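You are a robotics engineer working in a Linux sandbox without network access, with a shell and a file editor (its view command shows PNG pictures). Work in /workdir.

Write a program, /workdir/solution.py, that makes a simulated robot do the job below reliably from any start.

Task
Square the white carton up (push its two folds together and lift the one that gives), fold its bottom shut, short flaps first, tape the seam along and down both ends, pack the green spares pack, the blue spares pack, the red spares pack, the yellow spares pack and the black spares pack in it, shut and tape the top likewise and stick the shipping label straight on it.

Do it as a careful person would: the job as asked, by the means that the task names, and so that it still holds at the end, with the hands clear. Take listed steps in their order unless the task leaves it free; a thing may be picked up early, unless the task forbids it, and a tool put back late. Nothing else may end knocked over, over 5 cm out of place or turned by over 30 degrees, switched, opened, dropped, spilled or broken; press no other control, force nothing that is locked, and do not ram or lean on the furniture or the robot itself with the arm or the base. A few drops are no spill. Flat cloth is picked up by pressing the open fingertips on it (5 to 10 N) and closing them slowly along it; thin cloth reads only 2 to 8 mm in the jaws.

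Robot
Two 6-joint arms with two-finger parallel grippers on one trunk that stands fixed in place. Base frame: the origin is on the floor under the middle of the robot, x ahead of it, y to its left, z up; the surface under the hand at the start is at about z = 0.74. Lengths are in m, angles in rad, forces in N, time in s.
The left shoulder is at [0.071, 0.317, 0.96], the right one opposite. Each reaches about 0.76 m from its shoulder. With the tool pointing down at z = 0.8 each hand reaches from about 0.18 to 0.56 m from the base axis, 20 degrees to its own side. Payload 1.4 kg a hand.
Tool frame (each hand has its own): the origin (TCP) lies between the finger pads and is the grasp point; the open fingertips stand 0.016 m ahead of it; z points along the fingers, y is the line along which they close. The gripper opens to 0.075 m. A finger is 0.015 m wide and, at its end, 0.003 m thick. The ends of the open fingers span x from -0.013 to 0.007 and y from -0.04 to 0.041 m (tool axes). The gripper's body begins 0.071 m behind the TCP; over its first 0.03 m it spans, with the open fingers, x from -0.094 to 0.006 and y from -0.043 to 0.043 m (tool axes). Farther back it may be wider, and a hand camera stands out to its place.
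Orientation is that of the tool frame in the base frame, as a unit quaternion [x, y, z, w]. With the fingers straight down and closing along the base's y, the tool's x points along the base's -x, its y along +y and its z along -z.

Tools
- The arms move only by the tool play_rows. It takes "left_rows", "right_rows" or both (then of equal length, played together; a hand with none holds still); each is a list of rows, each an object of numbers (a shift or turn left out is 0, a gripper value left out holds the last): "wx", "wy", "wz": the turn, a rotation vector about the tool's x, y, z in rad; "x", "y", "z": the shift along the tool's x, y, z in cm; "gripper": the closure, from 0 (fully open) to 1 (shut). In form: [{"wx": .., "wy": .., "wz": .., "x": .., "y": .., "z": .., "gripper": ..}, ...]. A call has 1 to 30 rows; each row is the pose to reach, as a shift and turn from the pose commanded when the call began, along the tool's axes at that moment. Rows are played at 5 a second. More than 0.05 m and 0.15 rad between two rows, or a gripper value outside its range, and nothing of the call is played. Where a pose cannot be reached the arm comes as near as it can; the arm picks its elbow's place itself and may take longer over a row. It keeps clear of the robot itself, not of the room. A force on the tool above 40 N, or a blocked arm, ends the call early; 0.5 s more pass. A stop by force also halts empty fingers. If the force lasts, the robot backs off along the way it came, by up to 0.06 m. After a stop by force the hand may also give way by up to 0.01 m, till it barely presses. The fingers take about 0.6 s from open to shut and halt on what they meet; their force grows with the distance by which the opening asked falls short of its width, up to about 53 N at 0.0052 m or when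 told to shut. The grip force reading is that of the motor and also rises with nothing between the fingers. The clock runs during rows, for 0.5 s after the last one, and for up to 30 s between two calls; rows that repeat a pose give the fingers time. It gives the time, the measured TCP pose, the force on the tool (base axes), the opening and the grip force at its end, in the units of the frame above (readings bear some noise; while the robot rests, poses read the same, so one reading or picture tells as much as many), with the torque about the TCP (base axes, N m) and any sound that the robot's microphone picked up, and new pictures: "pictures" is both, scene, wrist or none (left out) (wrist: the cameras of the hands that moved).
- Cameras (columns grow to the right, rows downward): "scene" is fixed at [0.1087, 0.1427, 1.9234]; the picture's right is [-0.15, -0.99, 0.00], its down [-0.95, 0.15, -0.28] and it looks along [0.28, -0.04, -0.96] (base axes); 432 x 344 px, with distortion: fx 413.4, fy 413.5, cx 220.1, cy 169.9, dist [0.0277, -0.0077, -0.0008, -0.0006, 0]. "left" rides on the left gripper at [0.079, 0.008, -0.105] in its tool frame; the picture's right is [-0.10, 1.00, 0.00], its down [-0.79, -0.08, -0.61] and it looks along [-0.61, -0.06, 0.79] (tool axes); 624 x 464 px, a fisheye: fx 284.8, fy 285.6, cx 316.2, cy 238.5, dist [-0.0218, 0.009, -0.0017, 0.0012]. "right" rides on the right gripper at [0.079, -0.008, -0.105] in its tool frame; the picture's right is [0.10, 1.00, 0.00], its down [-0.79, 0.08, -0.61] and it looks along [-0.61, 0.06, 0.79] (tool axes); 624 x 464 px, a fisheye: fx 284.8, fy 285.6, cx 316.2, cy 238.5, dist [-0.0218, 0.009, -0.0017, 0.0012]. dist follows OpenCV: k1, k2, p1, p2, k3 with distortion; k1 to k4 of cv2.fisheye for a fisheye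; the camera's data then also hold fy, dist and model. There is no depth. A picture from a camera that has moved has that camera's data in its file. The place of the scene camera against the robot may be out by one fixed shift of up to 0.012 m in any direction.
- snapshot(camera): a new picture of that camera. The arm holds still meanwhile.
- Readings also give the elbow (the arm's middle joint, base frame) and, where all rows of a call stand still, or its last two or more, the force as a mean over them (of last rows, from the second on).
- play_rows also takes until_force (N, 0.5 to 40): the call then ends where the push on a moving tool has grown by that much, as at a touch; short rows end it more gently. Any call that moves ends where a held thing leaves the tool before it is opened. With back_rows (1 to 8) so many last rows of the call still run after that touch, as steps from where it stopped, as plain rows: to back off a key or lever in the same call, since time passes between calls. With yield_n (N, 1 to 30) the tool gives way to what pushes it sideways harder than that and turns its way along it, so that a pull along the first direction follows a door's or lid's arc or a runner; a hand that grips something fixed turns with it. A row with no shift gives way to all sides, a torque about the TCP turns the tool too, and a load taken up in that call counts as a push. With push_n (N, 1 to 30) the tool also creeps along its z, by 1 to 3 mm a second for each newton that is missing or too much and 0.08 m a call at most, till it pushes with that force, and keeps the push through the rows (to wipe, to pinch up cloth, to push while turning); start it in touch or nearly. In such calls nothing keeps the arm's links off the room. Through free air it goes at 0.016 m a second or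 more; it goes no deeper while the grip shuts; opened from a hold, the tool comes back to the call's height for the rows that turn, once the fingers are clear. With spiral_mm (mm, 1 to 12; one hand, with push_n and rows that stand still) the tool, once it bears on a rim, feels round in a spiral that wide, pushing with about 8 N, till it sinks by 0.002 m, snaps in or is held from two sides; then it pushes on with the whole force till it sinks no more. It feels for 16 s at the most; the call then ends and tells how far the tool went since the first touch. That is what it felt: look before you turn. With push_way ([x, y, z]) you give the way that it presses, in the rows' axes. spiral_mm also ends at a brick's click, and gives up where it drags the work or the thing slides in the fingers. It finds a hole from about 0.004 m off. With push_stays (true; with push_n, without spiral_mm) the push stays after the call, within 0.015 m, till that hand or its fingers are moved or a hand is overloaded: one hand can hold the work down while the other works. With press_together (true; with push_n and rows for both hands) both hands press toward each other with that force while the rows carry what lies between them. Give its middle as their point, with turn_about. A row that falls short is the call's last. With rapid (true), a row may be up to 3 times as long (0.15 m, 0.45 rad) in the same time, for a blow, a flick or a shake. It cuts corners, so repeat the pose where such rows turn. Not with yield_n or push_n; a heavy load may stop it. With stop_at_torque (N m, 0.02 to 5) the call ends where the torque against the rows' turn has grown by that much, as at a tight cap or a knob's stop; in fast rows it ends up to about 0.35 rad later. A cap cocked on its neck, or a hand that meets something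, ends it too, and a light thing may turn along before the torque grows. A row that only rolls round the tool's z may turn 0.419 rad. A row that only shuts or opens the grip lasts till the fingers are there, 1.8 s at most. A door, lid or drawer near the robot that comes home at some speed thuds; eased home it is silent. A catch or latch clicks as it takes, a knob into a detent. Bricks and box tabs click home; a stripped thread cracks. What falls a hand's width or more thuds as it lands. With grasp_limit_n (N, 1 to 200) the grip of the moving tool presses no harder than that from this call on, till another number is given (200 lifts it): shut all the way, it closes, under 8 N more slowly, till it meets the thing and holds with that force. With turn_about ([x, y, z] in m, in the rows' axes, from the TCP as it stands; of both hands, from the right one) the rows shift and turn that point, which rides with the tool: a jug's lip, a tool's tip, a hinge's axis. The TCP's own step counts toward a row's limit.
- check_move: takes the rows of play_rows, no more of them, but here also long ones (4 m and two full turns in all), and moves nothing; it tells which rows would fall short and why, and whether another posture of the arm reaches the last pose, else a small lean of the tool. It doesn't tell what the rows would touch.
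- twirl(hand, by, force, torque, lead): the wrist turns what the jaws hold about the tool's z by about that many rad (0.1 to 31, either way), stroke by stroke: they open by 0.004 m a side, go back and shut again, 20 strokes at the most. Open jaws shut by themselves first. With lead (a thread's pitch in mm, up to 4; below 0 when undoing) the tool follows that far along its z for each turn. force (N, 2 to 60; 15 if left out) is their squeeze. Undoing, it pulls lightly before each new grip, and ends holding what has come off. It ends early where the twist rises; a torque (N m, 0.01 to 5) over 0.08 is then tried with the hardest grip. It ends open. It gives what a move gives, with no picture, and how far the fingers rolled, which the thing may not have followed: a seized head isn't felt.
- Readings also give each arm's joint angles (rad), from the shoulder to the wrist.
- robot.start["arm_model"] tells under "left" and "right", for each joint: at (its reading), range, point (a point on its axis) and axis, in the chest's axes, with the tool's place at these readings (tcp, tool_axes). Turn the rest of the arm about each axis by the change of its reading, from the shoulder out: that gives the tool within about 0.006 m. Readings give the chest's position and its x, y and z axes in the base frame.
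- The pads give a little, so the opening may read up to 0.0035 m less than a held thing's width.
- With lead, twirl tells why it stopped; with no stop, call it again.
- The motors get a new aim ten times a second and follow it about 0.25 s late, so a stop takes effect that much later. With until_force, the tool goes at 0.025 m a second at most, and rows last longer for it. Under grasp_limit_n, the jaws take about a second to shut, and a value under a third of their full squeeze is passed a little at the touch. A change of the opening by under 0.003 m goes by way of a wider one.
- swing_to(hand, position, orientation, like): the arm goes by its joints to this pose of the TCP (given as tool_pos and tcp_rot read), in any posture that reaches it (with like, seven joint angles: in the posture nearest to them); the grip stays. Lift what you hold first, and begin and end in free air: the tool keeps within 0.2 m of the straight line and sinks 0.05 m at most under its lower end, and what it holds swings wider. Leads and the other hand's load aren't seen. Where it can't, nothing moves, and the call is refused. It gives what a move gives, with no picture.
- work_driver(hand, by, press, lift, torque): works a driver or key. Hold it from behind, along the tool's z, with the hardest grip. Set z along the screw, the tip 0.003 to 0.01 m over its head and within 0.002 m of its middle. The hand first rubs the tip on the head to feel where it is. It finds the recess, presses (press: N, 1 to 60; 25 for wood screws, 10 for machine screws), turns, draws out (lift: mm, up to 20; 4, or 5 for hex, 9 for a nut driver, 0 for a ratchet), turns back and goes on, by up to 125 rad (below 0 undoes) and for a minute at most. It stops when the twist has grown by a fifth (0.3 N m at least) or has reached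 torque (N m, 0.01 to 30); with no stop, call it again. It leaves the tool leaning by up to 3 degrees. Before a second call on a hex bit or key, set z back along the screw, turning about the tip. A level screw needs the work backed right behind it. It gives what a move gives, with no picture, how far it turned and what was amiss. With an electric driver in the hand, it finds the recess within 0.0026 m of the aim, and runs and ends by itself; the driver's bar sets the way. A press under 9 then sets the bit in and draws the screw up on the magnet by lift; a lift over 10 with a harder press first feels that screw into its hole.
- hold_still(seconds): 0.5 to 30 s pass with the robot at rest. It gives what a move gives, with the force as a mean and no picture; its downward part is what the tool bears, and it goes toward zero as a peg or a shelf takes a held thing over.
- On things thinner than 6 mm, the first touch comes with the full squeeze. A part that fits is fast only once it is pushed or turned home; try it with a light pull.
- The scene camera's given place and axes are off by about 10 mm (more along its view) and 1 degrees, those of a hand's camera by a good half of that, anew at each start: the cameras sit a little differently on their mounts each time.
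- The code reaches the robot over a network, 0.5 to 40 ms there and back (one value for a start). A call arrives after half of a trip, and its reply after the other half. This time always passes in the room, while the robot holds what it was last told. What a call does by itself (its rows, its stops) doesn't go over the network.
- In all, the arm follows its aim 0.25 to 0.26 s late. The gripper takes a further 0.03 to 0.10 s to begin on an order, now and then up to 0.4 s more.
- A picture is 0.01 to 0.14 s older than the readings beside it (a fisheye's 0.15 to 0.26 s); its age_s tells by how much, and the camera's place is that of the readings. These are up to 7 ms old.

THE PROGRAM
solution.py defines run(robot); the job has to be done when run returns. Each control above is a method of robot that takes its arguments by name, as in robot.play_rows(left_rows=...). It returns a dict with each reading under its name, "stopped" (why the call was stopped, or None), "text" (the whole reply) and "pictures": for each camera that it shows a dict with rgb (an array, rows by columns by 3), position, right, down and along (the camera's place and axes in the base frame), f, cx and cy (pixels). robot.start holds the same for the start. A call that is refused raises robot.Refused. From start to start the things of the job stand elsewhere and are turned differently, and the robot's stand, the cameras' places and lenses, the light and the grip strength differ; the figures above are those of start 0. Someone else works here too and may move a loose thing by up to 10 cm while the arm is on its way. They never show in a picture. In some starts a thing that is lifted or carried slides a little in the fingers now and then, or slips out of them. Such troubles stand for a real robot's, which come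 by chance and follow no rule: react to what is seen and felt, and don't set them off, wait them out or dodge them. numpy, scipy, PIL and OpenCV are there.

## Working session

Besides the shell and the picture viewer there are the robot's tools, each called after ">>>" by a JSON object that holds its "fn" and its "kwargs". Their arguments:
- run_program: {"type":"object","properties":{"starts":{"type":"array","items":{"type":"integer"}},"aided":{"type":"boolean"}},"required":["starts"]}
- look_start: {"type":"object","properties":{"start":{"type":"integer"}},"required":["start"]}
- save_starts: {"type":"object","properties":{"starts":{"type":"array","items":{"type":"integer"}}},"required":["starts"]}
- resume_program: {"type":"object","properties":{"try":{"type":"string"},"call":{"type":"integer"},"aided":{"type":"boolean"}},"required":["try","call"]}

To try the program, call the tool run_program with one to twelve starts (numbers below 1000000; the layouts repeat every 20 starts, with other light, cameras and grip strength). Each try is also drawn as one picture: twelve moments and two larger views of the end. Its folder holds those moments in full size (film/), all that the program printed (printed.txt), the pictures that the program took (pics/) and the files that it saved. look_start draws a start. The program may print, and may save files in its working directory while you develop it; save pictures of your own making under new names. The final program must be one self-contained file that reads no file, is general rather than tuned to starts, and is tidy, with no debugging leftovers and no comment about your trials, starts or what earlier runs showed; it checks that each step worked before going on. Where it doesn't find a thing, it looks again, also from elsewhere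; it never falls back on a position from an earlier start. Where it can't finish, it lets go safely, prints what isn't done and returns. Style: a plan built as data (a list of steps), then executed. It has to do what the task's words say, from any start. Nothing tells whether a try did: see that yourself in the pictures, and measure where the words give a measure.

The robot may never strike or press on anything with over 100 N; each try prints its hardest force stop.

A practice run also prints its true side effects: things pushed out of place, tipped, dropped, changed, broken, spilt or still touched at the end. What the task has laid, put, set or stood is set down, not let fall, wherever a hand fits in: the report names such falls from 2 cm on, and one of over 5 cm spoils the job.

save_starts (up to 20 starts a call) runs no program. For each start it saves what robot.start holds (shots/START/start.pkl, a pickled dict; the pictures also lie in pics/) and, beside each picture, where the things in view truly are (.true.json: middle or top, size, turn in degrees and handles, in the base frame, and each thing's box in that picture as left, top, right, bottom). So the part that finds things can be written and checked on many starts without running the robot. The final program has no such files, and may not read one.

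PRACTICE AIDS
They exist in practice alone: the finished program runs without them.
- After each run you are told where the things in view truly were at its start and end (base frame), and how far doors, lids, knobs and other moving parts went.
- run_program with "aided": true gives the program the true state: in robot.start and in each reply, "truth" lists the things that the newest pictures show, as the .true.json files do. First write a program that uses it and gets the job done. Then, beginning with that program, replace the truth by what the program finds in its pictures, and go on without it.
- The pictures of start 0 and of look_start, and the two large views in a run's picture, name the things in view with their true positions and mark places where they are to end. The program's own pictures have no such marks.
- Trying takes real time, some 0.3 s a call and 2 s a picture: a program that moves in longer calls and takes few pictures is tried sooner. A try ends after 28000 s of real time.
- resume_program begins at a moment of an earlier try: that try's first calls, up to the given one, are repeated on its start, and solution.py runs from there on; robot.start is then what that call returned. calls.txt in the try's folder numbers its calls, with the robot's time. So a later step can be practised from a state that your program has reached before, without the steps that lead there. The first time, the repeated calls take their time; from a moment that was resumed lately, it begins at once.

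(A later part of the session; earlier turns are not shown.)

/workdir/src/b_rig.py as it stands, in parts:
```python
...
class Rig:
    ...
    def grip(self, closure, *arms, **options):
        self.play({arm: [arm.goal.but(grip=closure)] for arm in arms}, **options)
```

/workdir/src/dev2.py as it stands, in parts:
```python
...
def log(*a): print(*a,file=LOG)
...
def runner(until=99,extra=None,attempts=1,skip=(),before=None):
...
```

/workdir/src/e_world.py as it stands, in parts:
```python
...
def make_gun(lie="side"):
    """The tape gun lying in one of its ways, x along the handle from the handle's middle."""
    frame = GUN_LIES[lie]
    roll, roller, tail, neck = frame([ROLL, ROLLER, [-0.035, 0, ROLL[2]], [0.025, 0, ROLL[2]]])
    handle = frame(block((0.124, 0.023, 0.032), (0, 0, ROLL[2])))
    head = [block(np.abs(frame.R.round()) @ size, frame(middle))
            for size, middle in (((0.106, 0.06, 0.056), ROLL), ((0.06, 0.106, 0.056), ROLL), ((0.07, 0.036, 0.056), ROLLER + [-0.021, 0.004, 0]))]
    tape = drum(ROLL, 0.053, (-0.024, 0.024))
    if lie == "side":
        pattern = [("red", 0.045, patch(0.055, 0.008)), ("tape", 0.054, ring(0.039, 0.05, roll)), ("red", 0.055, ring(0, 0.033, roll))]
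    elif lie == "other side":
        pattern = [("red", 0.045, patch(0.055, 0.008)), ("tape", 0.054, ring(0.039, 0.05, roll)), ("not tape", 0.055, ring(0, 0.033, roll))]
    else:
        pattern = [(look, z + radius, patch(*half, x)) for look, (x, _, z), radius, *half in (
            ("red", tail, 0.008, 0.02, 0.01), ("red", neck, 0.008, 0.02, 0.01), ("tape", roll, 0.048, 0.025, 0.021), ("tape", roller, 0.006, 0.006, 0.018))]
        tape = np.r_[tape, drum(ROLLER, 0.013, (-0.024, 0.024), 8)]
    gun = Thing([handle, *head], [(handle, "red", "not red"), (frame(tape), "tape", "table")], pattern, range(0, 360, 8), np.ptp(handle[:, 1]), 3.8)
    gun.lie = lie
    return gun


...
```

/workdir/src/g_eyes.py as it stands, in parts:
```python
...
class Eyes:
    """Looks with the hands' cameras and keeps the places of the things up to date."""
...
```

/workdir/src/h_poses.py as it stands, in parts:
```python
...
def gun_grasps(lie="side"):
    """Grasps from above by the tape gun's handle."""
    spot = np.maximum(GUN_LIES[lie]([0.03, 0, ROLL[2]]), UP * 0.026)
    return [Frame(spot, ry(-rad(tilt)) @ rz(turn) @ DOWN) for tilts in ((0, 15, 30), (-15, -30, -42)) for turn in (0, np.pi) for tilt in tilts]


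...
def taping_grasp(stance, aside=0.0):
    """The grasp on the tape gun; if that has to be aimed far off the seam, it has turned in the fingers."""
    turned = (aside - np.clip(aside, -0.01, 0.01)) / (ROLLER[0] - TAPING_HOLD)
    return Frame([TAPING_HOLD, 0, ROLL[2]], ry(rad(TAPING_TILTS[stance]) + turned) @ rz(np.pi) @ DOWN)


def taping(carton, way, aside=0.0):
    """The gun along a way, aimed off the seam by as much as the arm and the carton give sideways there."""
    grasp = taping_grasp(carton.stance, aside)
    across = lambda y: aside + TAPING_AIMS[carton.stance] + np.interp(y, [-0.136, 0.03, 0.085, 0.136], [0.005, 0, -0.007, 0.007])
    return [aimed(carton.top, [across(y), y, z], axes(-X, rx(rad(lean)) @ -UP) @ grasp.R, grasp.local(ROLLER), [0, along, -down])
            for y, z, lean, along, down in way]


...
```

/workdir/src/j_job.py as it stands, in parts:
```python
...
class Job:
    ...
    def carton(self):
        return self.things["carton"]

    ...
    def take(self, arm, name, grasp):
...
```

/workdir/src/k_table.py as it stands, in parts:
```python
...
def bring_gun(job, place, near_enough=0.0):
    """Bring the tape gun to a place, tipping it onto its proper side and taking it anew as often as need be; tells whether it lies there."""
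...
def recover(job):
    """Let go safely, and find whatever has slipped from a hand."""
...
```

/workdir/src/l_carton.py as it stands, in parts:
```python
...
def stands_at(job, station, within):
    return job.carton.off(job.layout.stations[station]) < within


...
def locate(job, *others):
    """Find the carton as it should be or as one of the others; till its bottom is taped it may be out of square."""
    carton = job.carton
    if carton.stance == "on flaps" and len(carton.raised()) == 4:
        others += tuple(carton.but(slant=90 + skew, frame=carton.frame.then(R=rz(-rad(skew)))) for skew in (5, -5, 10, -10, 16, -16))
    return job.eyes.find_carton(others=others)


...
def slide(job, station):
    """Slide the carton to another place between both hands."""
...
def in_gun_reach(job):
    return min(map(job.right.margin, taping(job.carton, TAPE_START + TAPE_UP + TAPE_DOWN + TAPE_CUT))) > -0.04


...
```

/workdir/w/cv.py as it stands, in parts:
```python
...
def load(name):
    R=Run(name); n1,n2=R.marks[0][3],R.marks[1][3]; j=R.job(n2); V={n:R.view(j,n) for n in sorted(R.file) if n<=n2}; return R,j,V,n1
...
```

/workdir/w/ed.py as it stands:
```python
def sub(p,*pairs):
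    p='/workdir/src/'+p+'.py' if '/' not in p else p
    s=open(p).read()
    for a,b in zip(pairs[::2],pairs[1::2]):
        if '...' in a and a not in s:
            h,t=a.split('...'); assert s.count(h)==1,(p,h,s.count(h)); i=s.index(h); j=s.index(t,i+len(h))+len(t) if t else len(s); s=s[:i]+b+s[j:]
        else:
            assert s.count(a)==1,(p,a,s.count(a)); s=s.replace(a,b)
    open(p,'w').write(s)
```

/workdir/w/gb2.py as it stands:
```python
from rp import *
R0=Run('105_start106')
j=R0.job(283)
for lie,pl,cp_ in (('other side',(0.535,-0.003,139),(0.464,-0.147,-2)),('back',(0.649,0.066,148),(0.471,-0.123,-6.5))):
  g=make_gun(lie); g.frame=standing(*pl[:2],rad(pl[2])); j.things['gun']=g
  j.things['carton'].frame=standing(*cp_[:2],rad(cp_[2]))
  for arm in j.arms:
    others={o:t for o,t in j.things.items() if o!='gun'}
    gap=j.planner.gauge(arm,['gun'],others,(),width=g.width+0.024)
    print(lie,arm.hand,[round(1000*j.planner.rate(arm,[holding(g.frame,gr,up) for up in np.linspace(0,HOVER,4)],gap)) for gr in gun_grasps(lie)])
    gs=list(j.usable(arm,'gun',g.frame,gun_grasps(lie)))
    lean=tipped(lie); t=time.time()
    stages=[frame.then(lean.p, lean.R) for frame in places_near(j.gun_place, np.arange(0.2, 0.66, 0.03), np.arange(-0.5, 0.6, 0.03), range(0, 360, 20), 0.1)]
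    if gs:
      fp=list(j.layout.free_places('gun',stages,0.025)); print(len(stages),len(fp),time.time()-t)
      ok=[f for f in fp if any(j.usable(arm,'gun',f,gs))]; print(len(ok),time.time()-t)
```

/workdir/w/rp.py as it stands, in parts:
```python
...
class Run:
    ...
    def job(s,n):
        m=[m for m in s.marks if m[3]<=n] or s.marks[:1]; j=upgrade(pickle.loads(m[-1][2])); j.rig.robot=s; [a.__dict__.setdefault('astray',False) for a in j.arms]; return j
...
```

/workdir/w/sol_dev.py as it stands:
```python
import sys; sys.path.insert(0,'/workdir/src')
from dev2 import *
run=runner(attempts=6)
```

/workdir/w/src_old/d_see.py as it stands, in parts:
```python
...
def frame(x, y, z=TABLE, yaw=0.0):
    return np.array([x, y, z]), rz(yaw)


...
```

>>> {"fn": "resume_program", "kwargs": {"try": "105_start106", "call": 283, "aided": true}}

```text
start 106: the program ran to its end; ended at 671 s after 40 calls; force stops 0; side effects: none; picture: runs/108_start106/film.png
truly, at the start (base frame, m): white carton middle [0.393, 0.21, 0.742], turned -71.0 degrees; spares pack middle [0.58, 0.432, 0.76], turned -120.0 degrees; white carton inside top [0.351, 0.196, 0.828], turned -71.0 degrees; spares pack middle [0.3, 0.443, 0.756], turned -1.0 degrees; spares pack middle [0.515, 0.545, 0.753], turned -34.0 degrees; spares pack middle [0.441, 0.417, 0.755], turned 158.0 degrees; spares pack middle [0.621, 0.265, 0.752], turned 116.0 degrees; shipping label middle [0.532, -0.37, 0.815], turned -121.0 degrees; white carton back bottom flap middle [0.359, 0.019, 0.752], turned to 0.0 degrees (shut 90.0, open 0.0); white carton back wall middle [0.448, 0.049, 0.752], turned to 178.0 degrees (shut 90.0, open 0.0); white carton front bottom flap middle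 [0.304, 0.18, 0.742], turned to 0.0 degrees (shut 90.0, open 0.0); white carton left bottom flap middle [0.297, 0.214, 0.749], turned to 0.0 degrees (shut 90.0, open 0.0); white carton left wall middle [0.382, 0.243, 0.749], turned to 2.0 degrees (shut 90.0, open 0.0); red tape gun middle [0.414, -0.206, 0.769], turned 2.0 degrees; white carton left top flap middle [0.467, 0.272, 0.749], turned to 0.0 degrees (shut 90.0, open 0.0); white carton back top flap middle [0.537, 0.079, 0.752], turned to 0.0 degrees (shut 90.0, open 0.0)
truly, at the end (base frame, m): white carton middle [0.383, -0.103, 0.876], turned -92.0 degrees; spares pack middle [0.403, 0.544, 0.76], turned -90.0 degrees; white carton inside top [0.47, -0.105, 0.921], turned -92.0 degrees; spares pack middle [0.279, 0.471, 0.756], turned 60.0 degrees; spares pack middle [0.515, 0.545, 0.753], turned -34.0 degrees; spares pack middle [0.454, 0.446, 0.755], turned 119.0 degrees; spares pack middle [0.621, 0.265, 0.752], turned 116.0 degrees; shipping label middle [0.532, -0.37, 0.815], turned -121.0 degrees; white carton right bottom flap middle [0.468, -0.186, 0.923], turned to 90.0 degrees (shut 90.0, open 0.0); white carton right wall middle [0.466, -0.229, 0.876], turned to 88.3 degrees (shut 90.0, open 0.0); white carton left wall middle [0.473, 0.014, 0.876], turned to 88.3 degrees (shut 90.0, open 0.0); red tape gun middle [0.551, 0.054, 0.789], turned 137.0 degrees; white carton left bottom flap middle [0.471, -0.029, 0.923], turned to 90.0 degrees (shut 90.0, open 0.0); white carton front bottom flap middle [0.426, -0.104, 0.927], turned to 90.3 degrees (shut 90.0, open 0.0); white carton left top flap middle [0.473, 0.014, 0.787], turned to -0.2 degrees (shut 90.0, open 0.0); white carton back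 bottom flap middle [0.513, -0.111, 0.927], turned to 90.0 degrees (shut 90.0, open 0.0)
truly, parts that move: white carton back bottom flap turns from 90 (shut) to 0 (open) degrees: 0 at the start, 0 to 90 on the way, 90 at the end; white carton back wall turns from 90 (shut) to 0 (open) degrees: 178 at the start, 91.7 to 178 on the way, 91.7 at the end; white carton front bottom flap turns from 90 (shut) to 0 (open) degrees: 0 at the start, 0 to 90.3 on the way, 90.3 at the end; white carton left bottom flap turns from 90 (shut) to 0 (open) degrees: 0 at the start, 0 to 90 on the way, 90 at the end; white carton left wall turns from 90 (shut) to 0 (open) degrees: 2 at the start, 2 to 88.3 on the way, 88.3 at the end; white carton left top flap turns from 90 (shut) to 0 (open) degrees: 0 at the start, -0.2 to 0 on the way, -0.2 at the end; white carton back top flap turns from 90 (shut) to 0 (open) degrees: 0 at the start, 0 to 0 on the way, 0 at the end; white carton right bottom flap turns from 90 (shut) to 0 (open) degrees: 90 at the start, 90 to 90 on the way, 90 at the end
DROP (0.24, -0.04, -16)
302 found left [0.551, 0.054, 0.789] 137.0 90 [0.62, -0.009, 0.772] | ('back', array([ 0.61 , -0.001]), 142)
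t 670.7 real 67
```

```bash
cd /workdir/w; cat > gb3.py <<'E'
from rp import *
for d in sorted(glob.glob('/workdir/runs/*/log.pkl')):
    name=d.split('/')[-2]
    if int(name[:3])<70: continue
    try: log=pickle.load(open(d,'rb'))
    except Exception: continue
    for i,e in enumerate(log):
        if 'thud' in str(e[3].get('heard','')) :
            w=e[3].get('right_gripper_width'); 
            T=[t for f in log[i:i+14] for t in f[3].get('truth',[]) if 'gun' in t['name']]
            C=[t for f in log[i:i+14] for t in f[3].get('truth',[]) if 'inside' in t['name']]
            prev=[f[3].get('right_gripper_width') for f in log[max(0,i-4):i] if 'right_gripper_width' in f[3]]
            if prev and 0.018<prev[0]<0.025: print(name,e[0],e[3].get('right_tool_pos'),w,T and (T[-1]['centre'],T[-1]['yaw'],T[-1].get('tilt'),T[-1].get('handles')),C and (C[-1]['top'],C[-1]['yaw']))
E
python gb3.py
```

```text
085_start36 277 [0.3101, -0.278, 0.9142] 0.0 [] ([0.438, -0.058, 0.921], -88.0)
089_start35 253 [0.496, -0.2472, 1.0969] 0.0 [] ([0.485, -0.036, 0.92], -83.0)
090_start45 141 [0.3941, -0.1145, 0.9217] 0.0208 [] ([0.378, 0.115, 0.828], -98.0)
104_start88 242 [0.4757, -0.3119, 1.0848] 0.0 ([0.537, -0.408, 0.789], 119.0, 90, [[0.583, -0.489, 0.772]]) ([0.468, -0.049, 0.921], -85.0)
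105_start95 249 [0.4759, 0.1257, 1.196] 0.0 ([0.515, 0.045, 0.789], 136.0, 90, [[0.582, -0.021, 0.772]]) ([0.465, -0.137, 0.921], -91.0)
106_start106 293 [0.4572, 0.177, 1.1017] 0.0378 ([0.569, 0.115, 0.789], 148.0, 90, [[0.649, 0.066, 0.772]]) ([0.471, -0.12, 0.921], -95.0)
107_start106 293 [0.4572, 0.1766, 1.1017] 0.0378 ([0.476, 0.071, 0.767], 139.0, 176, [[0.535, -0.003, 0.761]]) ([0.464, -0.147, 0.921], -92.0)
108_start106 293 [0.4577, 0.1774, 1.1005] 0.0378 ([0.551, 0.054, 0.789], 137.0, 90, [[0.62, -0.009, 0.772]]) ([0.47, -0.105, 0.921], -92.0)
```

```bash
cd /workdir/w; python - <<'E'
from ed import *
sub('h_poses','''    """Grasps from above by the tape gun's handle."""
    spot = np.maximum(GUN_LIES[lie]([0.03, 0, ROLL[2]]), UP * 0.026)
''','''    """Grasps from above by the tape gun's handle, or by its roll if that stands on edge."""
    spot = GUN_LIES[lie]([0.03, 0, ROLL[2]]) if "side" in lie else GUN_LIES[lie](ROLL) + UP * 0.035
''','(-15, -30, -42)','(-15, -30)')
sub('e_world','range(0, 360, 8), np.ptp(handle[:, 1]), 3.8)','range(0, 360, 8), 0.023 if "side" in lie else 0.054, 3.8)')
E
python gb2.py; cat > exp_drop.py <<'E'
import sys; sys.path.insert(0,'/workdir/src')
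from dev2 import *
DROPS=[(0.24,-0.04,-16),(-0.19,-0.03,10),(0.26,0.0,-40),(-0.2,0.03,20)]
def before(S,job):
    left,right=job.arms
    def tell(w):
        t=S.T['red tape gun']; g=job.things.get('gun')
        print(S.n,w,t['centre'],t['yaw'],t.get('tilt'),t['handles'][0],'|',g and (g.lie,g.frame.p[:2].round(3),round(np.degrees(g.frame.yaw))))
    f0=Eyes.find
    def find(e,a,n):
        try: return f0(e,a,n)
        finally: tell('found '+a.hand)
    Eyes.find=find
    for d in DROPS:
        job.take(right,"gun",taping_grasp(job.carton.stance))
        job.go({right:taping(job.carton,[(*d,0,0)])[0]},speed=0.16)
        with suppress(Trouble): job.rig.grip(0.5,right)
        with suppress(Trouble): job.rig.grip(1,right)
        print('DROP',d)
        for k in range(3):
            try:
                recover(job); locate(job)
                ready = bring_gun(job, job.gun_place, 0.15)
                if not (stands_at(job, 'bottom', 0.025) and in_gun_reach(job)): slide(job,'bottom')
                if ready or bring_gun(job,job.gun_place): break
            except Trouble as e: print('T',S.n,e)
        else: return
        tell('done')
run=runner(until=0,before=before)
E
cp exp_drop.py ../solution.py
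```

```text
other side left [-137, -140, -143, -71, -159, -244, -136, -136, -32, -25]
other side right [-15, -34, -61, -42, -68, -97, -10, 5, -34, -25]
back left [-125, -129, -135, -50, -130, -203, -123, -123, 25, 25]
10656 780 2.48159122467041
128 3.3642303943634033
back right [-181, -208, -240, -217, -246, -278, -159, -142, -191, -168]
```

>>> {"fn": "resume_program", "kwargs": {"try": "105_start106", "call": 283, "aided": true}}

```text
start 106: the program ran to its end; ended at 920 s after 172 calls; force stops 0; side effects: ship gun is still touched; picture: runs/109_start106/film.png
truly, at the start (base frame, m): white carton middle [0.393, 0.21, 0.742], turned -71.0 degrees; spares pack middle [0.58, 0.432, 0.76], turned -120.0 degrees; white carton inside top [0.351, 0.196, 0.828], turned -71.0 degrees; spares pack middle [0.3, 0.443, 0.756], turned -1.0 degrees; spares pack middle [0.515, 0.545, 0.753], turned -34.0 degrees; spares pack middle [0.441, 0.417, 0.755], turned 158.0 degrees; spares pack middle [0.621, 0.265, 0.752], turned 116.0 degrees; shipping label middle [0.532, -0.37, 0.815], turned -121.0 degrees; white carton back bottom flap middle [0.359, 0.019, 0.752], turned to 0.0 degrees (shut 90.0, open 0.0); white carton back wall middle [0.448, 0.049, 0.752], turned to 178.0 degrees (shut 90.0, open 0.0); white carton front bottom flap middle [0.304, 0.18, 0.742], turned to 0.0 degrees (shut 90.0, open 0.0); white carton left bottom flap middle [0.297, 0.214, 0.749], turned to 0.0 degrees (shut 90.0, open 0.0); white carton left wall middle [0.382, 0.243, 0.749], turned to 2.0 degrees (shut 90.0, open 0.0); red tape gun middle [0.414, -0.206, 0.769], turned 2.0 degrees; white carton left top flap middle [0.467, 0.272, 0.749], turned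 to 0.0 degrees (shut 90.0, open 0.0); white carton back top flap middle [0.537, 0.079, 0.752], turned to 0.0 degrees (shut 90.0, open 0.0)
truly, at the end (base frame, m): white carton middle [0.384, -0.086, 0.876], turned -85.0 degrees; spares pack middle [0.403, 0.544, 0.76], turned -90.0 degrees; white carton inside top [0.471, -0.078, 0.921], turned -85.0 degrees; spares pack middle [0.279, 0.471, 0.756], turned 60.0 degrees; spares pack middle [0.515, 0.545, 0.753], turned -34.0 degrees; spares pack middle [0.454, 0.446, 0.755], turned 119.0 degrees; spares pack middle [0.621, 0.265, 0.752], turned 116.0 degrees; shipping label middle [0.532, -0.37, 0.815], turned -121.0 degrees; red tape gun middle [0.322, -0.316, 0.803], turned -99.0 degrees; white carton left wall middle [0.46, 0.041, 0.876], turned to 88.2 degrees (shut 90.0, open 0.0); white carton right top flap middle [0.482, -0.201, 0.787], turned to 1.1 degrees (shut 90.0, open 0.0); white carton front top flap middle [0.385, -0.086, 0.783], turned to 0.3 degrees (shut 90.0, open 0.0); white carton right wall middle [0.483, -0.202, 0.876], turned to 88.2 degrees (shut 90.0, open 0.0); white carton left bottom flap middle [0.462, -0.002, 0.923], turned to 90.0 degrees (shut 90.0, open 0.0); white carton left top flap middle [0.46, 0.041, 0.787], turned to 0.0 degrees (shut 90.0, open 0.0); white carton right bottom flap middle [0.48, -0.159, 0.923], turned to 90.0 degrees (shut 90.0, open 0.0)
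truly, parts that move: white carton back bottom flap turns from 90 (shut) to 0 (open) degrees: 0 at the start, 0 to 90 on the way, 90 at the end; white carton back wall turns from 90 (shut) to 0 (open) degrees: 178 at the start, 91.7 to 178 on the way, 91.8 at the end; white carton front bottom flap turns from 90 (shut) to 0 (open) degrees: 0 at the start, 0 to 90.3 on the way, 90.2 at the end; white carton left bottom flap turns from 90 (shut) to 0 (open) degrees: 0 at the start, 0 to 90 on the way, 90 at the end; white carton left wall turns from 90 (shut) to 0 (open) degrees: 2 at the start, 2 to 88.3 on the way, 88.2 at the end; white carton left top flap turns from 90 (shut) to 0 (open) degrees: 0 at the start, -0.1 to 0 on the way, 0 at the end; white carton back top flap turns from 90 (shut) to 0 (open) degrees: 0 at the start, 0 to 1 on the way, 1 at the end; white carton right bottom flap turns from 90 (shut) to 0 (open) degrees: 90 at the start, 90 to 90 on the way, 90 at the end
DROP (0.24, -0.04, -16)
299 found left [0.569, 0.184, 0.769] 120.0 0 [0.632, 0.112, 0.769] | ('side', array([0.631, 0.111]), 120)
323 found left [0.294, -0.07, 0.769] 79.0 0 [0.293, -0.165, 0.769] | ('side', array([ 0.297, -0.17 ]), 81)
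339 found right [0.321, -0.319, 0.769] -80.0 0 [0.288, -0.229, 0.769] | ('side', array([ 0.287, -0.232]), -78)
T 340 the move was stopped: the arm would meet the robot's body
377 done [0.32, -0.314, 0.769] -99.0 0 [0.318, -0.219, 0.769] | ('side', array([ 0.318, -0.219]), -100)
DROP (-0.19, -0.03, 10)
400 found right [0.443, -0.328, 0.789] 80.0 90 [0.427, -0.42, 0.772] | ('back', array([ 0.427, -0.417]), 80)
423 found right [0.332, -0.293, 0.769] -129.0 0 [0.378, -0.21, 0.769] | ('side', array([ 0.376, -0.208]), -127)
448 done [0.322, -0.317, 0.769] -99.0 0 [0.32, -0.222, 0.769] | ('side', array([ 0.321, -0.22 ]), -100)

 ['before:16', 'go:27', 'go:153', 'move:170', 'play:17', 'play:175', 'order:93'] Trouble('the right hand does not reach [0.459 0.176 0.926]')
t 920.0 real 258
```

```bash
cd /workdir/w; nproc; cp sol_dev.py ../solution.py; (python dry2.py > dry2.out 2>&1 &)
```

```text
2
```

>>> {"fn": "run_program", "kwargs": {"starts": [95,102,103,105,108,109,110,111,112,113], "aided": true}}

```text
start 95: the program ran to its end; ended at 1138 s after 551 calls; force stops 0; side effects: none; picture: runs/110_start95/film.png
truly, at the start (base frame, m): spares pack middle [0.693, 0.422, 0.76], turned 67.0 degrees; white carton inside top [0.367, 0.297, 0.828], turned -91.0 degrees; spares pack middle [0.31, 0.481, 0.756], turned -108.0 degrees; spares pack middle [0.536, 0.522, 0.753], turned 97.0 degrees; spares pack middle [0.351, 0.591, 0.755], turned -114.0 degrees; spares pack middle [0.44, 0.543, 0.752], turned 7.0 degrees; shipping label middle [0.694, -0.191, 0.815], turned -110.0 degrees; white carton back bottom flap middle [0.314, 0.128, 0.752], turned to 0.0 degrees (shut 90.0, open 0.0); white carton back wall middle [0.408, 0.126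, 0.752], turned to 178.0 degrees (shut 90.0, open 0.0); white carton left bottom flap middle [0.322, 0.333, 0.749], turned to 0.0 degrees (shut 90.0, open 0.0); white carton front bottom flap middle [0.318, 0.298, 0.742], turned to 0.0 degrees (shut 90.0, open 0.0); white carton left wall middle [0.412, 0.331, 0.749], turned to 2.0 degrees (shut 90.0, open 0.0); white carton back top flap middle [0.502, 0.125, 0.752], turned to 0.0 degrees (shut 90.0, open 0.0); white carton left top flap middle [0.502, 0.33, 0.749], turned to 0.0 degrees (shut 90.0, open 0.0); white carton front top flap middle [0.505, 0.294, 0.742], turned to 0.0 degrees (shut 90.0, open 0.0); red tape gun middle [0.464, -0.156, 0.769], turned 2.0 degrees
truly, at the end (base frame, m): white carton middle [0.538, 0.083, 0.792], turned -92.0 degrees; shipping label middle [0.412, 0.086, 0.845], turned -2.0 degrees; white carton left top flap middle [0.455, 0.161, 0.839], turned to 89.9 degrees (shut 90.0, open 0.0); white carton left wall middle [0.455, 0.205, 0.792], turned to 87.8 degrees (shut 90.0, open 0.0); white carton back top flap middle [0.408, 0.081, 0.843], turned to 90.2 degrees (shut 90.0, open 0.0); white carton back wall middle [0.365, 0.082, 0.792], turned to 92.2 degrees (shut 90.0, open 0.0); red tape gun middle [0.463, -0.161, 0.769], turned -1.0 degrees; white carton front top flap middle [0.495, 0.085, 0.843], turned to 90.1 degrees (shut 90.0, open 0.0); white carton right wall middle [0.448, -0.039, 0.792], turned to 87.8 degrees (shut 90.0, open 0.0); white carton right top flap middle [0.448, 0.004, 0.839], turned to 89.9 degrees (shut 90.0, open 0.0)
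truly, parts that move: white carton back bottom flap turns from 90 (shut) to 0 (open) degrees: 0 at the start, 0 to 90.3 on the way, 90 at the end; white carton back wall turns from 90 (shut) to 0 (open) degrees: 178 at the start, 47.2 to 178 on the way, 92.2 at the end; white carton left bottom flap turns from 90 (shut) to 0 (open) degrees: 0 at the start, -0.3 to 135.5 on the way, 89.7 at the end; white carton front bottom flap turns from 90 (shut) to 0 (open) degrees: 0 at the start, -0.2 to 90.3 on the way, 90 at the end; white carton left wall turns from 90 (shut) to 0 (open) degrees: 2 at the start, 2 to 103.9 on the way, 87.8 at the end; white carton back top flap turns from 90 (shut) to 0 (open) degrees: 0 at the start, 0 to 90.3 on the way, 90.2 at the end; white carton left top flap turns from 90 (shut) to 0 (open) degrees: 0 at the start, -0.3 to 128.7 on the way, 89.9 at the end; white carton front top flap turns from 90 (shut) to 0 (open) degrees: 0 at the start, -2.4 to 90.3 on the way, 90.1 at the end
55 76 88 88 136 147 160 173 202 244 255 266 306 323 341 370 386 400 413 443 488 499 509 527 536 550 551 t 1137.7 real 1321

start 102: the program ran to its end; ended at 714 s after 356 calls; force stops 0; side effects: none; picture: runs/110_start102/film.png
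truly, at the start (base frame, m): spares pack middle [0.42, 0.562, 0.76], turned -155.0 degrees; white carton inside top [0.274, 0.261, 0.828], turned -70.0 degrees; spares pack middle [0.294, 0.673, 0.756], turned 10.0 degrees; spares pack middle [0.522, 0.347, 0.753], turned 129.0 degrees; spares pack middle [0.214, 0.456, 0.755], turned 88.0 degrees; spares pack middle [0.564, 0.203, 0.752], turned -30.0 degrees; shipping label middle [0.353, -0.316, 0.815], turned -89.0 degrees; white carton back bottom flap middle [0.287, 0.085, 0.752], turned to 0.0 degrees (shut 90.0, open 0.0); white carton back wall middle [0.375, 0.118, 0.752], turned to 178.0 degrees (shut 90.0, open 0.0); white carton left wall middle [0.303, 0.31, 0.749], turned to 2.0 degrees (shut 90.0, open 0.0); white carton left top flap middle [0.387, 0.341, 0.749], turned to 0.0 degrees (shut 90.0, open 0.0); red tape gun middle [0.364, -0.156, 0.769], turned 2.0 degrees; white carton front top flap middle [0.403, 0.31, 0.742], turned to 0.0 degrees (shut 90.0, open 0.0); white carton left bottom flap middle [0.219, 0.278, 0.749], turned to 0.0 degrees (shut 90.0, open 0.0); white carton front bottom flap middle [0.228, 0.244, 0.742], turned to 0.0 degrees (shut 90.0, open 0.0); white carton back top flap middle [0.463, 0.15, 0.752], turned to 0.0 degrees (shut 90.0, open 0.0)
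truly, at the end (base frame, m): white carton middle [0.531, 0.08, 0.792], turned -91.0 degrees; spares pack middle [0.483, 0.122, 0.767], turned 89.0 degrees; white carton inside top [0.445, 0.081, 0.748], turned -91.0 degrees; spares pack middle [0.3, 0.682, 0.756], turned 10.0 degrees; spares pack middle [0.529, 0.477, 0.753], turned 91.0 degrees; spares pack middle [0.214, 0.456, 0.755], turned 88.0 degrees; spares pack middle [0.329, 0.525, 0.752], turned -29.0 degrees; shipping label middle [0.353, -0.316, 0.815], turned -89.0 degrees; white carton left top flap middle [0.446, 0.201, 0.882], turned to 0.0 degrees (shut 90.0, open 0.0); white carton back top flap middle [0.358, 0.079, 0.886], turned to 1.2 degrees (shut 90.0, open 0.0); white carton front top flap middle [0.531, 0.08, 0.886], turned to 0.2 degrees (shut 90.0, open 0.0); white carton left wall middle [0.446, 0.201, 0.792], turned to 88.7 degrees (shut 90.0, open 0.0); white carton back wall middle [0.358, 0.079, 0.792], turned to 91.3 degrees (shut 90.0, open 0.0); white carton right top flap middle [0.442, -0.042, 0.882], turned to 0.0 degrees (shut 90.0, open 0.0); white carton left bottom flap middle [0.447, 0.158, 0.746], turned to 89.9 degrees (shut 90.0, open 0.0); label feeder middle [0.379, -0.316, 0.777], turned -89.0 degrees
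truly, parts that move: white carton back bottom flap turns from 90 (shut) to 0 (open) degrees: 0 at the start, 0 to 90.3 on the way, 90 at the end; white carton back wall turns from 90 (shut) to 0 (open) degrees: 178 at the start, 46.8 to 178 on the way, 91.3 at the end; white carton left wall turns from 90 (shut) to 0 (open) degrees: 2 at the start, 2 to 103.6 on the way, 88.7 at the end; white carton left top flap turns from 90 (shut) to 0 (open) degrees: 0 at the start, 0 to 0 on the way, 0 at the end; white carton front top flap turns from 90 (shut) to 0 (open) degrees: 0 at the start, -1.9 to 0.9 on the way, 0.2 at the end; white carton left bottom flap turns from 90 (shut) to 0 (open) degrees: 0 at the start, -0.3 to 133.1 on the way, 89.9 at the end; white carton front bottom flap turns from 90 (shut) to 0 (open) degrees: 0 at the start, 0 to 90.3 on the way, 90.2 at the end; white carton back top flap turns from 90 (shut) to 0 (open) degrees: 0 at the start, 0 to 3.2 on the way, 1.2 at the end
55 76 87 128 184 195 209 222 251 290 301 312 332 TROUBLE 348 13 the blue pack does not go down to its berth

 ['stow:232', 'is_stowed:218', 'find_inside:102'] NameError("name 'FLOOR' is not defined")
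t 714.1 real 933

start 103: the program ran to its end; ended at 710 s after 369 calls; force stops 0; side effects: none; picture: runs/110_start103/film.png
truly, at the start (base frame, m): white carton middle [0.352, 0.189, 0.742], turned -90.0 degrees; spares pack middle [0.381, 0.397, 0.76], turned -114.0 degrees; white carton inside top [0.307, 0.188, 0.828], turned -90.0 degrees; spares pack middle [0.284, 0.377, 0.756], turned 81.0 degrees; spares pack middle [0.508, 0.479, 0.753], turned 25.0 degrees; spares pack middle [0.318, 0.532, 0.755], turned 76.0 degrees; spares pack middle [0.526, 0.184, 0.752], turned -98.0 degrees; shipping label middle [0.406, -0.4, 0.815], turned -109.0 degrees; white carton back bottom flap middle [0.259, 0.018, 0.752], turned to 0.0 degrees (shut 90.0, open 0.0); white carton back wall middle [0.353, 0.019, 0.752], turned to 178.0 degrees (shut 90.0, open 0.0); white carton left bottom flap middle [0.262, 0.223, 0.749], turned to 0.0 degrees (shut 90.0, open 0.0); white carton back top flap middle [0.447, 0.02, 0.752], turned to 0.0 degrees (shut 90.0, open 0.0); white carton front bottom flap middle [0.258, 0.188, 0.742], turned to 0.0 degrees (shut 90.0, open 0.0); white carton left wall middle [0.352, 0.224, 0.749], turned to 2.0 degrees (shut 90.0, open 0.0); white carton left top flap middle [0.441, 0.225, 0.749], turned to 0.0 degrees (shut 90.0, open 0.0); red tape gun middle [0.363, -0.206, 0.769], turned 2.0 degrees
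truly, at the end (base frame, m): white carton middle [0.267, 0.068, 0.876], turned -151.0 degrees; spares pack middle [0.403, 0.499, 0.76], turned -120.0 degrees; white carton inside top [0.309, -0.008, 0.921], turned -151.0 degrees; spares pack middle [0.284, 0.377, 0.756], turned 81.0 degrees; spares pack middle [0.508, 0.479, 0.753], turned 25.0 degrees; spares pack middle [0.318, 0.532, 0.755], turned 76.0 degrees; spares pack middle [0.553, 0.327, 0.752], turned -92.0 degrees; shipping label middle [0.406, -0.4, 0.815], turned -109.0 degrees; white carton back bottom flap middle [0.328, -0.057, 0.953], turned to 53.1 degrees (shut 90.0, open 0.0); white carton front bottom flap middle [0.283, 0.037, 0.953], turned to 52.9 degrees (shut 90.0, open 0.0); white carton right bottom flap middle [0.238, -0.049, 0.924], turned to 88.9 degrees (shut 90.0, open 0.0); white carton back wall middle [0.345, -0.087, 0.876], turned to 92.3 degrees (shut 90.0, open 0.0); white carton right wall middle [0.199, -0.069, 0.876], turned to 87.7 degrees (shut 90.0, open 0.0); white carton left bottom flap middle [0.374, 0.03, 0.924], turned to 88.9 degrees (shut 90.0, open 0.0); white carton right top flap middle [0.199, -0.069, 0.787], turned to -0.0 degrees (shut 90.0, open 0.0); white carton back top flap middle [0.346, -0.088, 0.783], turned to -1.6 degrees (shut 90.0, open 0.0)
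truly, parts that move: white carton back bottom flap turns from 90 (shut) to 0 (open) degrees: 0 at the start, 0 to 90.3 on the way, 53.1 at the end; white carton back wall turns from 90 (shut) to 0 (open) degrees: 178 at the start, 45 to 178 on the way, 92.3 at the end; white carton left bottom flap turns from 90 (shut) to 0 (open) degrees: 0 at the start, -0.2 to 134.4 on the way, 88.9 at the end; white carton back top flap turns from 90 (shut) to 0 (open) degrees: 0 at the start, -1.6 to 0.6 on the way, -1.6 at the end; white carton front bottom flap turns from 90 (shut) to 0 (open) degrees: 0 at the start, 0 to 90.3 on the way, 52.9 at the end; white carton left wall turns from 90 (shut) to 0 (open) degrees: 2 at the start, 2 to 103.4 on the way, 87.7 at the end; white carton left top flap turns from 90 (shut) to 0 (open) degrees: 0 at the start, 0 to 0 on the way, -0 at the end; white carton front top flap turns from 90 (shut) to 0 (open) degrees: 0 at the start, -4.1 to 1.5 on the way, 1.2 at the end
55 74 85 106 154 165 180 193 222 TROUBLE 276 9 the carton is not to be seen as it should be (on flaps)
TROUBLE 295 9 the carton is not to be seen as it should be (on flaps)
TROUBLE 315 9 the carton is not to be seen as it should be (on flaps)
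TROUBLE 339 9 the carton is not to be seen as it should be (on flaps)
TROUBLE 354 9 the carton is not to be seen as it should be (on flaps)

 ['tape_seam:310', 'locate:124', 'find_carton:155'] Trouble('the carton is not to be seen as it should be (on flaps)')
t 709.7 real 829

start 105: the program ran to its end; ended at 1140 s after 566 calls; force stops 0; side effects: none; picture: runs/110_start105/film.png
truly, at the start (base frame, m): white carton middle [0.36, 0.13, 0.742], turned -102.0 degrees; spares pack middle [0.611, 0.331, 0.76], turned 113.0 degrees; white carton inside top [0.317, 0.139, 0.828], turned -102.0 degrees; spares pack middle [0.429, 0.353, 0.756], turned 57.0 degrees; spares pack middle [0.487, 0.529, 0.753], turned 34.0 degrees; spares pack middle [0.517, 0.347, 0.755], turned 99.0 degrees; spares pack middle [0.298, 0.328, 0.752], turned 51.0 degrees; shipping label middle [0.392, -0.433, 0.815], turned -80.0 degrees; white carton back bottom flap middle [0.234, -0.017, 0.752], turned to 0.0 degrees (shut 90.0, open 0.0); white carton back wall middle [0.326, -0.036, 0.752], turned to 178.0 degrees (shut 90.0, open 0.0); white carton back top flap middle [0.418, -0.055, 0.752], turned to 0.0 degrees (shut 90.0, open 0.0); white carton left bottom flap middle [0.279, 0.183, 0.749], turned to 0.0 degrees (shut 90.0, open 0.0); white carton front bottom flap middle [0.268, 0.149, 0.742], turned to 0.0 degrees (shut 90.0, open 0.0); white carton left wall middle [0.367, 0.165, 0.749], turned to 2.0 degrees (shut 90.0, open 0.0); white carton front top flap middle [0.452, 0.111, 0.742], turned to 0.0 degrees (shut 90.0, open 0.0); white carton left top flap middle [0.456, 0.146, 0.749], turned to 0.0 degrees (shut 90.0, open 0.0)
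truly, at the end (base frame, m): white carton middle [0.571, 0.044, 0.792], turned -91.0 degrees; shipping label middle [0.443, 0.047, 0.845], turned -1.0 degrees; label feeder middle [0.417, -0.429, 0.777], turned -80.0 degrees; red tape gun middle [0.414, -0.256, 0.769], turned 3.0 degrees; white carton left wall middle [0.487, 0.165, 0.792], turned to 88.6 degrees (shut 90.0, open 0.0); white carton left top flap middle [0.487, 0.122, 0.839], turned to 89.9 degrees (shut 90.0, open 0.0); white carton back top flap middle [0.441, 0.042, 0.843], turned to 90.2 degrees (shut 90.0, open 0.0); white carton back wall middle [0.398, 0.043, 0.792], turned to 91.4 degrees (shut 90.0, open 0.0); white carton right wall middle [0.482, -0.079, 0.792], turned to 88.6 degrees (shut 90.0, open 0.0); white carton right top flap middle [0.482, -0.035, 0.839], turned to 89.9 degrees (shut 90.0, open 0.0); white carton front top flap middle [0.528, 0.044, 0.843], turned to 90.1 degrees (shut 90.0, open 0.0)
truly, parts that move: white carton back bottom flap turns from 90 (shut) to 0 (open) degrees: 0 at the start, 0 to 90.3 on the way, 90 at the end; white carton back wall turns from 90 (shut) to 0 (open) degrees: 178 at the start, 46.1 to 178 on the way, 91.4 at the end; white carton back top flap turns from 90 (shut) to 0 (open) degrees: 0 at the start, 0 to 90.3 on the way, 90.2 at the end; white carton left bottom flap turns from 90 (shut) to 0 (open) degrees: 0 at the start, -0.3 to 135 on the way, 89.7 at the end; white carton front bottom flap turns from 90 (shut) to 0 (open) degrees: 0 at the start, 0 to 90.3 on the way, 90 at the end; white carton left wall turns from 90 (shut) to 0 (open) degrees: 2 at the start, 2 to 103.2 on the way, 88.6 at the end; white carton front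 top flap turns from 90 (shut) to 0 (open) degrees: 0 at the start, -4.9 to 90.3 on the way, 90.1 at the end; white carton left top flap turns from 90 (shut) to 0 (open) degrees: 0 at the start, -0.3 to 126.2 on the way, 89.9 at the end
54 72 83 104 160 171 185 198 227 268 279 290 320 336 352 TROUBLE 357 15 the yellow is not in the left hand
TROUBLE 367 15 the yellow was not where it had been
386 402 415 428 457 497 508 523 542 551 565 566 t 1139.8 real 1292

start 108: the program ran to its end; ended at 1170 s after 575 calls; force stops 0; side effects: none; picture: runs/110_start108/film.png
truly, at the start (base frame, m): spares pack middle [0.627, 0.457, 0.76], turned -72.0 degrees; white carton inside top [0.455, 0.19, 0.828], turned -90.0 degrees; spares pack middle [0.443, 0.406, 0.756], turned -91.0 degrees; spares pack middle [0.563, 0.341, 0.753], turned -177.0 degrees; spares pack middle [0.49, 0.57, 0.755], turned 68.0 degrees; spares pack middle [0.674, 0.292, 0.752], turned -99.0 degrees; shipping label middle [0.605, -0.355, 0.815], turned -90.0 degrees; white carton back bottom flap middle [0.406, 0.02, 0.752], turned to 0.0 degrees (shut 90.0, open 0.0); white carton left bottom flap middle [0.41, 0.225, 0.749], turned to 0.0 degrees (shut 90.0, open 0.0); white carton front bottom flap middle [0.406, 0.19, 0.742], turned to 0.0 degrees (shut 90.0, open 0.0); white carton left wall middle [0.5, 0.225, 0.749], turned to 2.0 degrees (shut 90.0, open 0.0); white carton back wall middle [0.5, 0.02, 0.752], turned to 178.0 degrees (shut 90.0, open 0.0); white carton left top flap middle [0.59, 0.225, 0.749], turned to 0.0 degrees (shut 90.0, open 0.0); red tape gun middle [0.513, -0.206, 0.769], turned 2.0 degrees; white carton back top flap middle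 [0.594, 0.02, 0.752], turned to 0.0 degrees (shut 90.0, open 0.0); white carton front top flap middle [0.594, 0.19, 0.742], turned to 0.0 degrees (shut 90.0, open 0.0)
truly, at the end (base frame, m): white carton middle [0.514, 0.003, 0.792], turned -91.0 degrees; shipping label middle [0.383, 0.005, 0.845], turned -2.0 degrees; white carton left wall middle [0.43, 0.125, 0.792], turned to 88.1 degrees (shut 90.0, open 0.0); white carton right wall middle [0.424, -0.119, 0.792], turned to 88.1 degrees (shut 90.0, open 0.0); white carton left top flap middle [0.431, 0.082, 0.839], turned to 89.9 degrees (shut 90.0, open 0.0); white carton right top flap middle [0.424, -0.076, 0.839], turned to 89.9 degrees (shut 90.0, open 0.0); white carton back top flap middle [0.384, 0.001, 0.843], turned to 90.2 degrees (shut 90.0, open 0.0); red tape gun middle [0.516, -0.208, 0.769], turned 4.0 degrees; white carton back wall middle [0.341, 0.003, 0.792], turned to 91.9 degrees (shut 90.0, open 0.0); white carton front top flap middle [0.471, 0.005, 0.843], turned to 90.1 degrees (shut 90.0, open 0.0); label feeder middle [0.631, -0.355, 0.777], turned -90.0 degrees
truly, parts that move: white carton back bottom flap turns from 90 (shut) to 0 (open) degrees: 0 at the start, 0 to 90.3 on the way, 90 at the end; white carton left bottom flap turns from 90 (shut) to 0 (open) degrees: 0 at the start, -1.5 to 133.1 on the way, 89.7 at the end; white carton front bottom flap turns from 90 (shut) to 0 (open) degrees: 0 at the start, 0 to 90.3 on the way, 90 at the end; white carton left wall turns from 90 (shut) to 0 (open) degrees: 2 at the start, 2 to 102.4 on the way, 88.1 at the end; white carton back wall turns from 90 (shut) to 0 (open) degrees: 178 at the start, 45.9 to 178 on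 the way, 91.9 at the end; white carton left top flap turns from 90 (shut) to 0 (open) degrees: 0 at the start, -0.5 to 115.1 on the way, 89.9 at the end; white carton back top flap turns from 90 (shut) to 0 (open) degrees: 0 at the start, 0 to 90.3 on the way, 90.2 at the end; white carton front top flap turns from 90 (shut) to 0 (open) degrees: 0 at the start, -3.4 to 90.3 on the way, 90.1 at the end
55 74 85 114 160 171 184 197 226 269 280 291 321 337 353 389 417 431 444 472 512 523 533 551 560 574 575 t 1170.1 real 1317

start 109: the program ran to its end; ended at 581 s after 256 calls; force stops 0; side effects: none; picture: runs/110_start109/film.png
truly, at the start (base frame, m): spares pack middle [0.358, 0.436, 0.76], turned 116.0 degrees; white carton inside top [0.294, 0.23, 0.828], turned -93.0 degrees; spares pack middle [0.623, 0.438, 0.756], turned 4.0 degrees; spares pack middle [0.527, 0.545, 0.753], turned 138.0 degrees; spares pack middle [0.331, 0.624, 0.755], turned 76.0 degrees; spares pack middle [0.528, 0.251, 0.752], turned 32.0 degrees; shipping label middle [0.465, -0.347, 0.815], turned -70.0 degrees; white carton back bottom flap middle [0.236, 0.063, 0.752], turned to 0.0 degrees (shut 90.0, open 0.0); white carton back wall middle [0.33, 0.059, 0.752], turned to 178.0 degrees (shut 90.0, open 0.0); white carton back top flap middle [0.424, 0.054, 0.752], turned to 0.0 degrees (shut 90.0, open 0.0); white carton left bottom flap middle [0.25, 0.268, 0.749], turned to 0.0 degrees (shut 90.0, open 0.0); white carton left wall middle [0.34, 0.263, 0.749], turned to 2.0 degrees (shut 90.0, open 0.0); white carton front bottom flap middle [0.245, 0.233, 0.742], turned to 0.0 degrees (shut 90.0, open 0.0); red tape gun middle [0.413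, -0.156, 0.769], turned 2.0 degrees; white carton left top flap middle [0.43, 0.259, 0.749], turned to 0.0 degrees (shut 90.0, open 0.0); white carton front top flap middle [0.432, 0.224, 0.742], turned to 0.0 degrees (shut 90.0, open 0.0)
truly, at the end (base frame, m): white carton middle [0.336, 0.04, 0.876], turned -92.0 degrees; spares pack middle [0.356, 0.524, 0.76], turned 150.0 degrees; white carton inside top [0.423, 0.037, 0.921], turned -92.0 degrees; spares pack middle [0.623, 0.438, 0.756], turned 4.0 degrees; spares pack middle [0.527, 0.545, 0.753], turned 138.0 degrees; spares pack middle [0.331, 0.624, 0.755], turned 76.0 degrees; spares pack middle [0.556, 0.321, 0.752], turned 90.0 degrees; shipping label middle [0.465, -0.347, 0.815], turned -70.0 degrees; white carton front bottom flap middle [0.337, 0.04, 0.97], turned to 1.0 degrees (shut 90.0, open 0.0); white carton right bottom flap middle [0.419, -0.082, 0.966], turned to -0.0 degrees (shut 90.0, open 0.0); white carton right wall middle [0.42, -0.082, 0.876], turned to 91.3 degrees (shut 90.0, open 0.0); white carton left bottom flap middle [0.426, 0.161, 0.966], turned to 0.0 degrees (shut 90.0, open 0.0); white carton left wall middle [0.426, 0.161, 0.876], turned to 91.3 degrees (shut 90.0, open 0.0); white carton front top flap middle [0.336, 0.04, 0.783], turned to 0.0 degrees (shut 90.0, open 0.0); white carton right top flap middle [0.419, -0.082, 0.787], turned to -0.0 degrees (shut 90.0, open 0.0); white carton back bottom flap middle [0.509, 0.039, 0.97], turned to 0.0 degrees (shut 90.0, open 0.0)
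truly, parts that move: white carton back bottom flap turns from 90 (shut) to 0 (open) degrees: 0 at the start, 0 to 0 on the way, 0 at the end; white carton back wall turns from 90 (shut) to 0 (open) degrees: 178 at the start, 45 to 178 on the way, 88.7 at the end; white carton back top flap turns from 90 (shut) to 0 (open) degrees: 0 at the start, 0 to 0 on the way, 0 at the end; white carton left bottom flap turns from 90 (shut) to 0 (open) degrees: 0 at the start, 0 to 0 on the way, 0 at the end; white carton left wall turns from 90 (shut) to 0 (open) degrees: 2 at the start, 2 to 104.1 on the way, 91.3 at the end; white carton front bottom flap turns from 90 (shut) to 0 (open) degrees: 0 at the start, 0 to 1.1 on the way, 1 at the end; white carton left top flap turns from 90 (shut) to 0 (open) degrees: 0 at the start, 0 to 0 on the way, 0 at the end; white carton front top flap turns from 90 (shut) to 0 (open) degrees: 0 at the start, 0 to 0 on the way, 0 at the end
55 76 87 109 157 TROUBLE 178 5 the carton is not to be seen as it should be (on flaps)
TROUBLE 195 5 the carton is not to be seen as it should be (on flaps)
TROUBLE 210 5 the carton is not to be seen as it should be (on flaps)
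TROUBLE 226 5 the carton is not to be seen as it should be (on flaps)
TROUBLE 241 5 the carton is not to be seen as it should be (on flaps)

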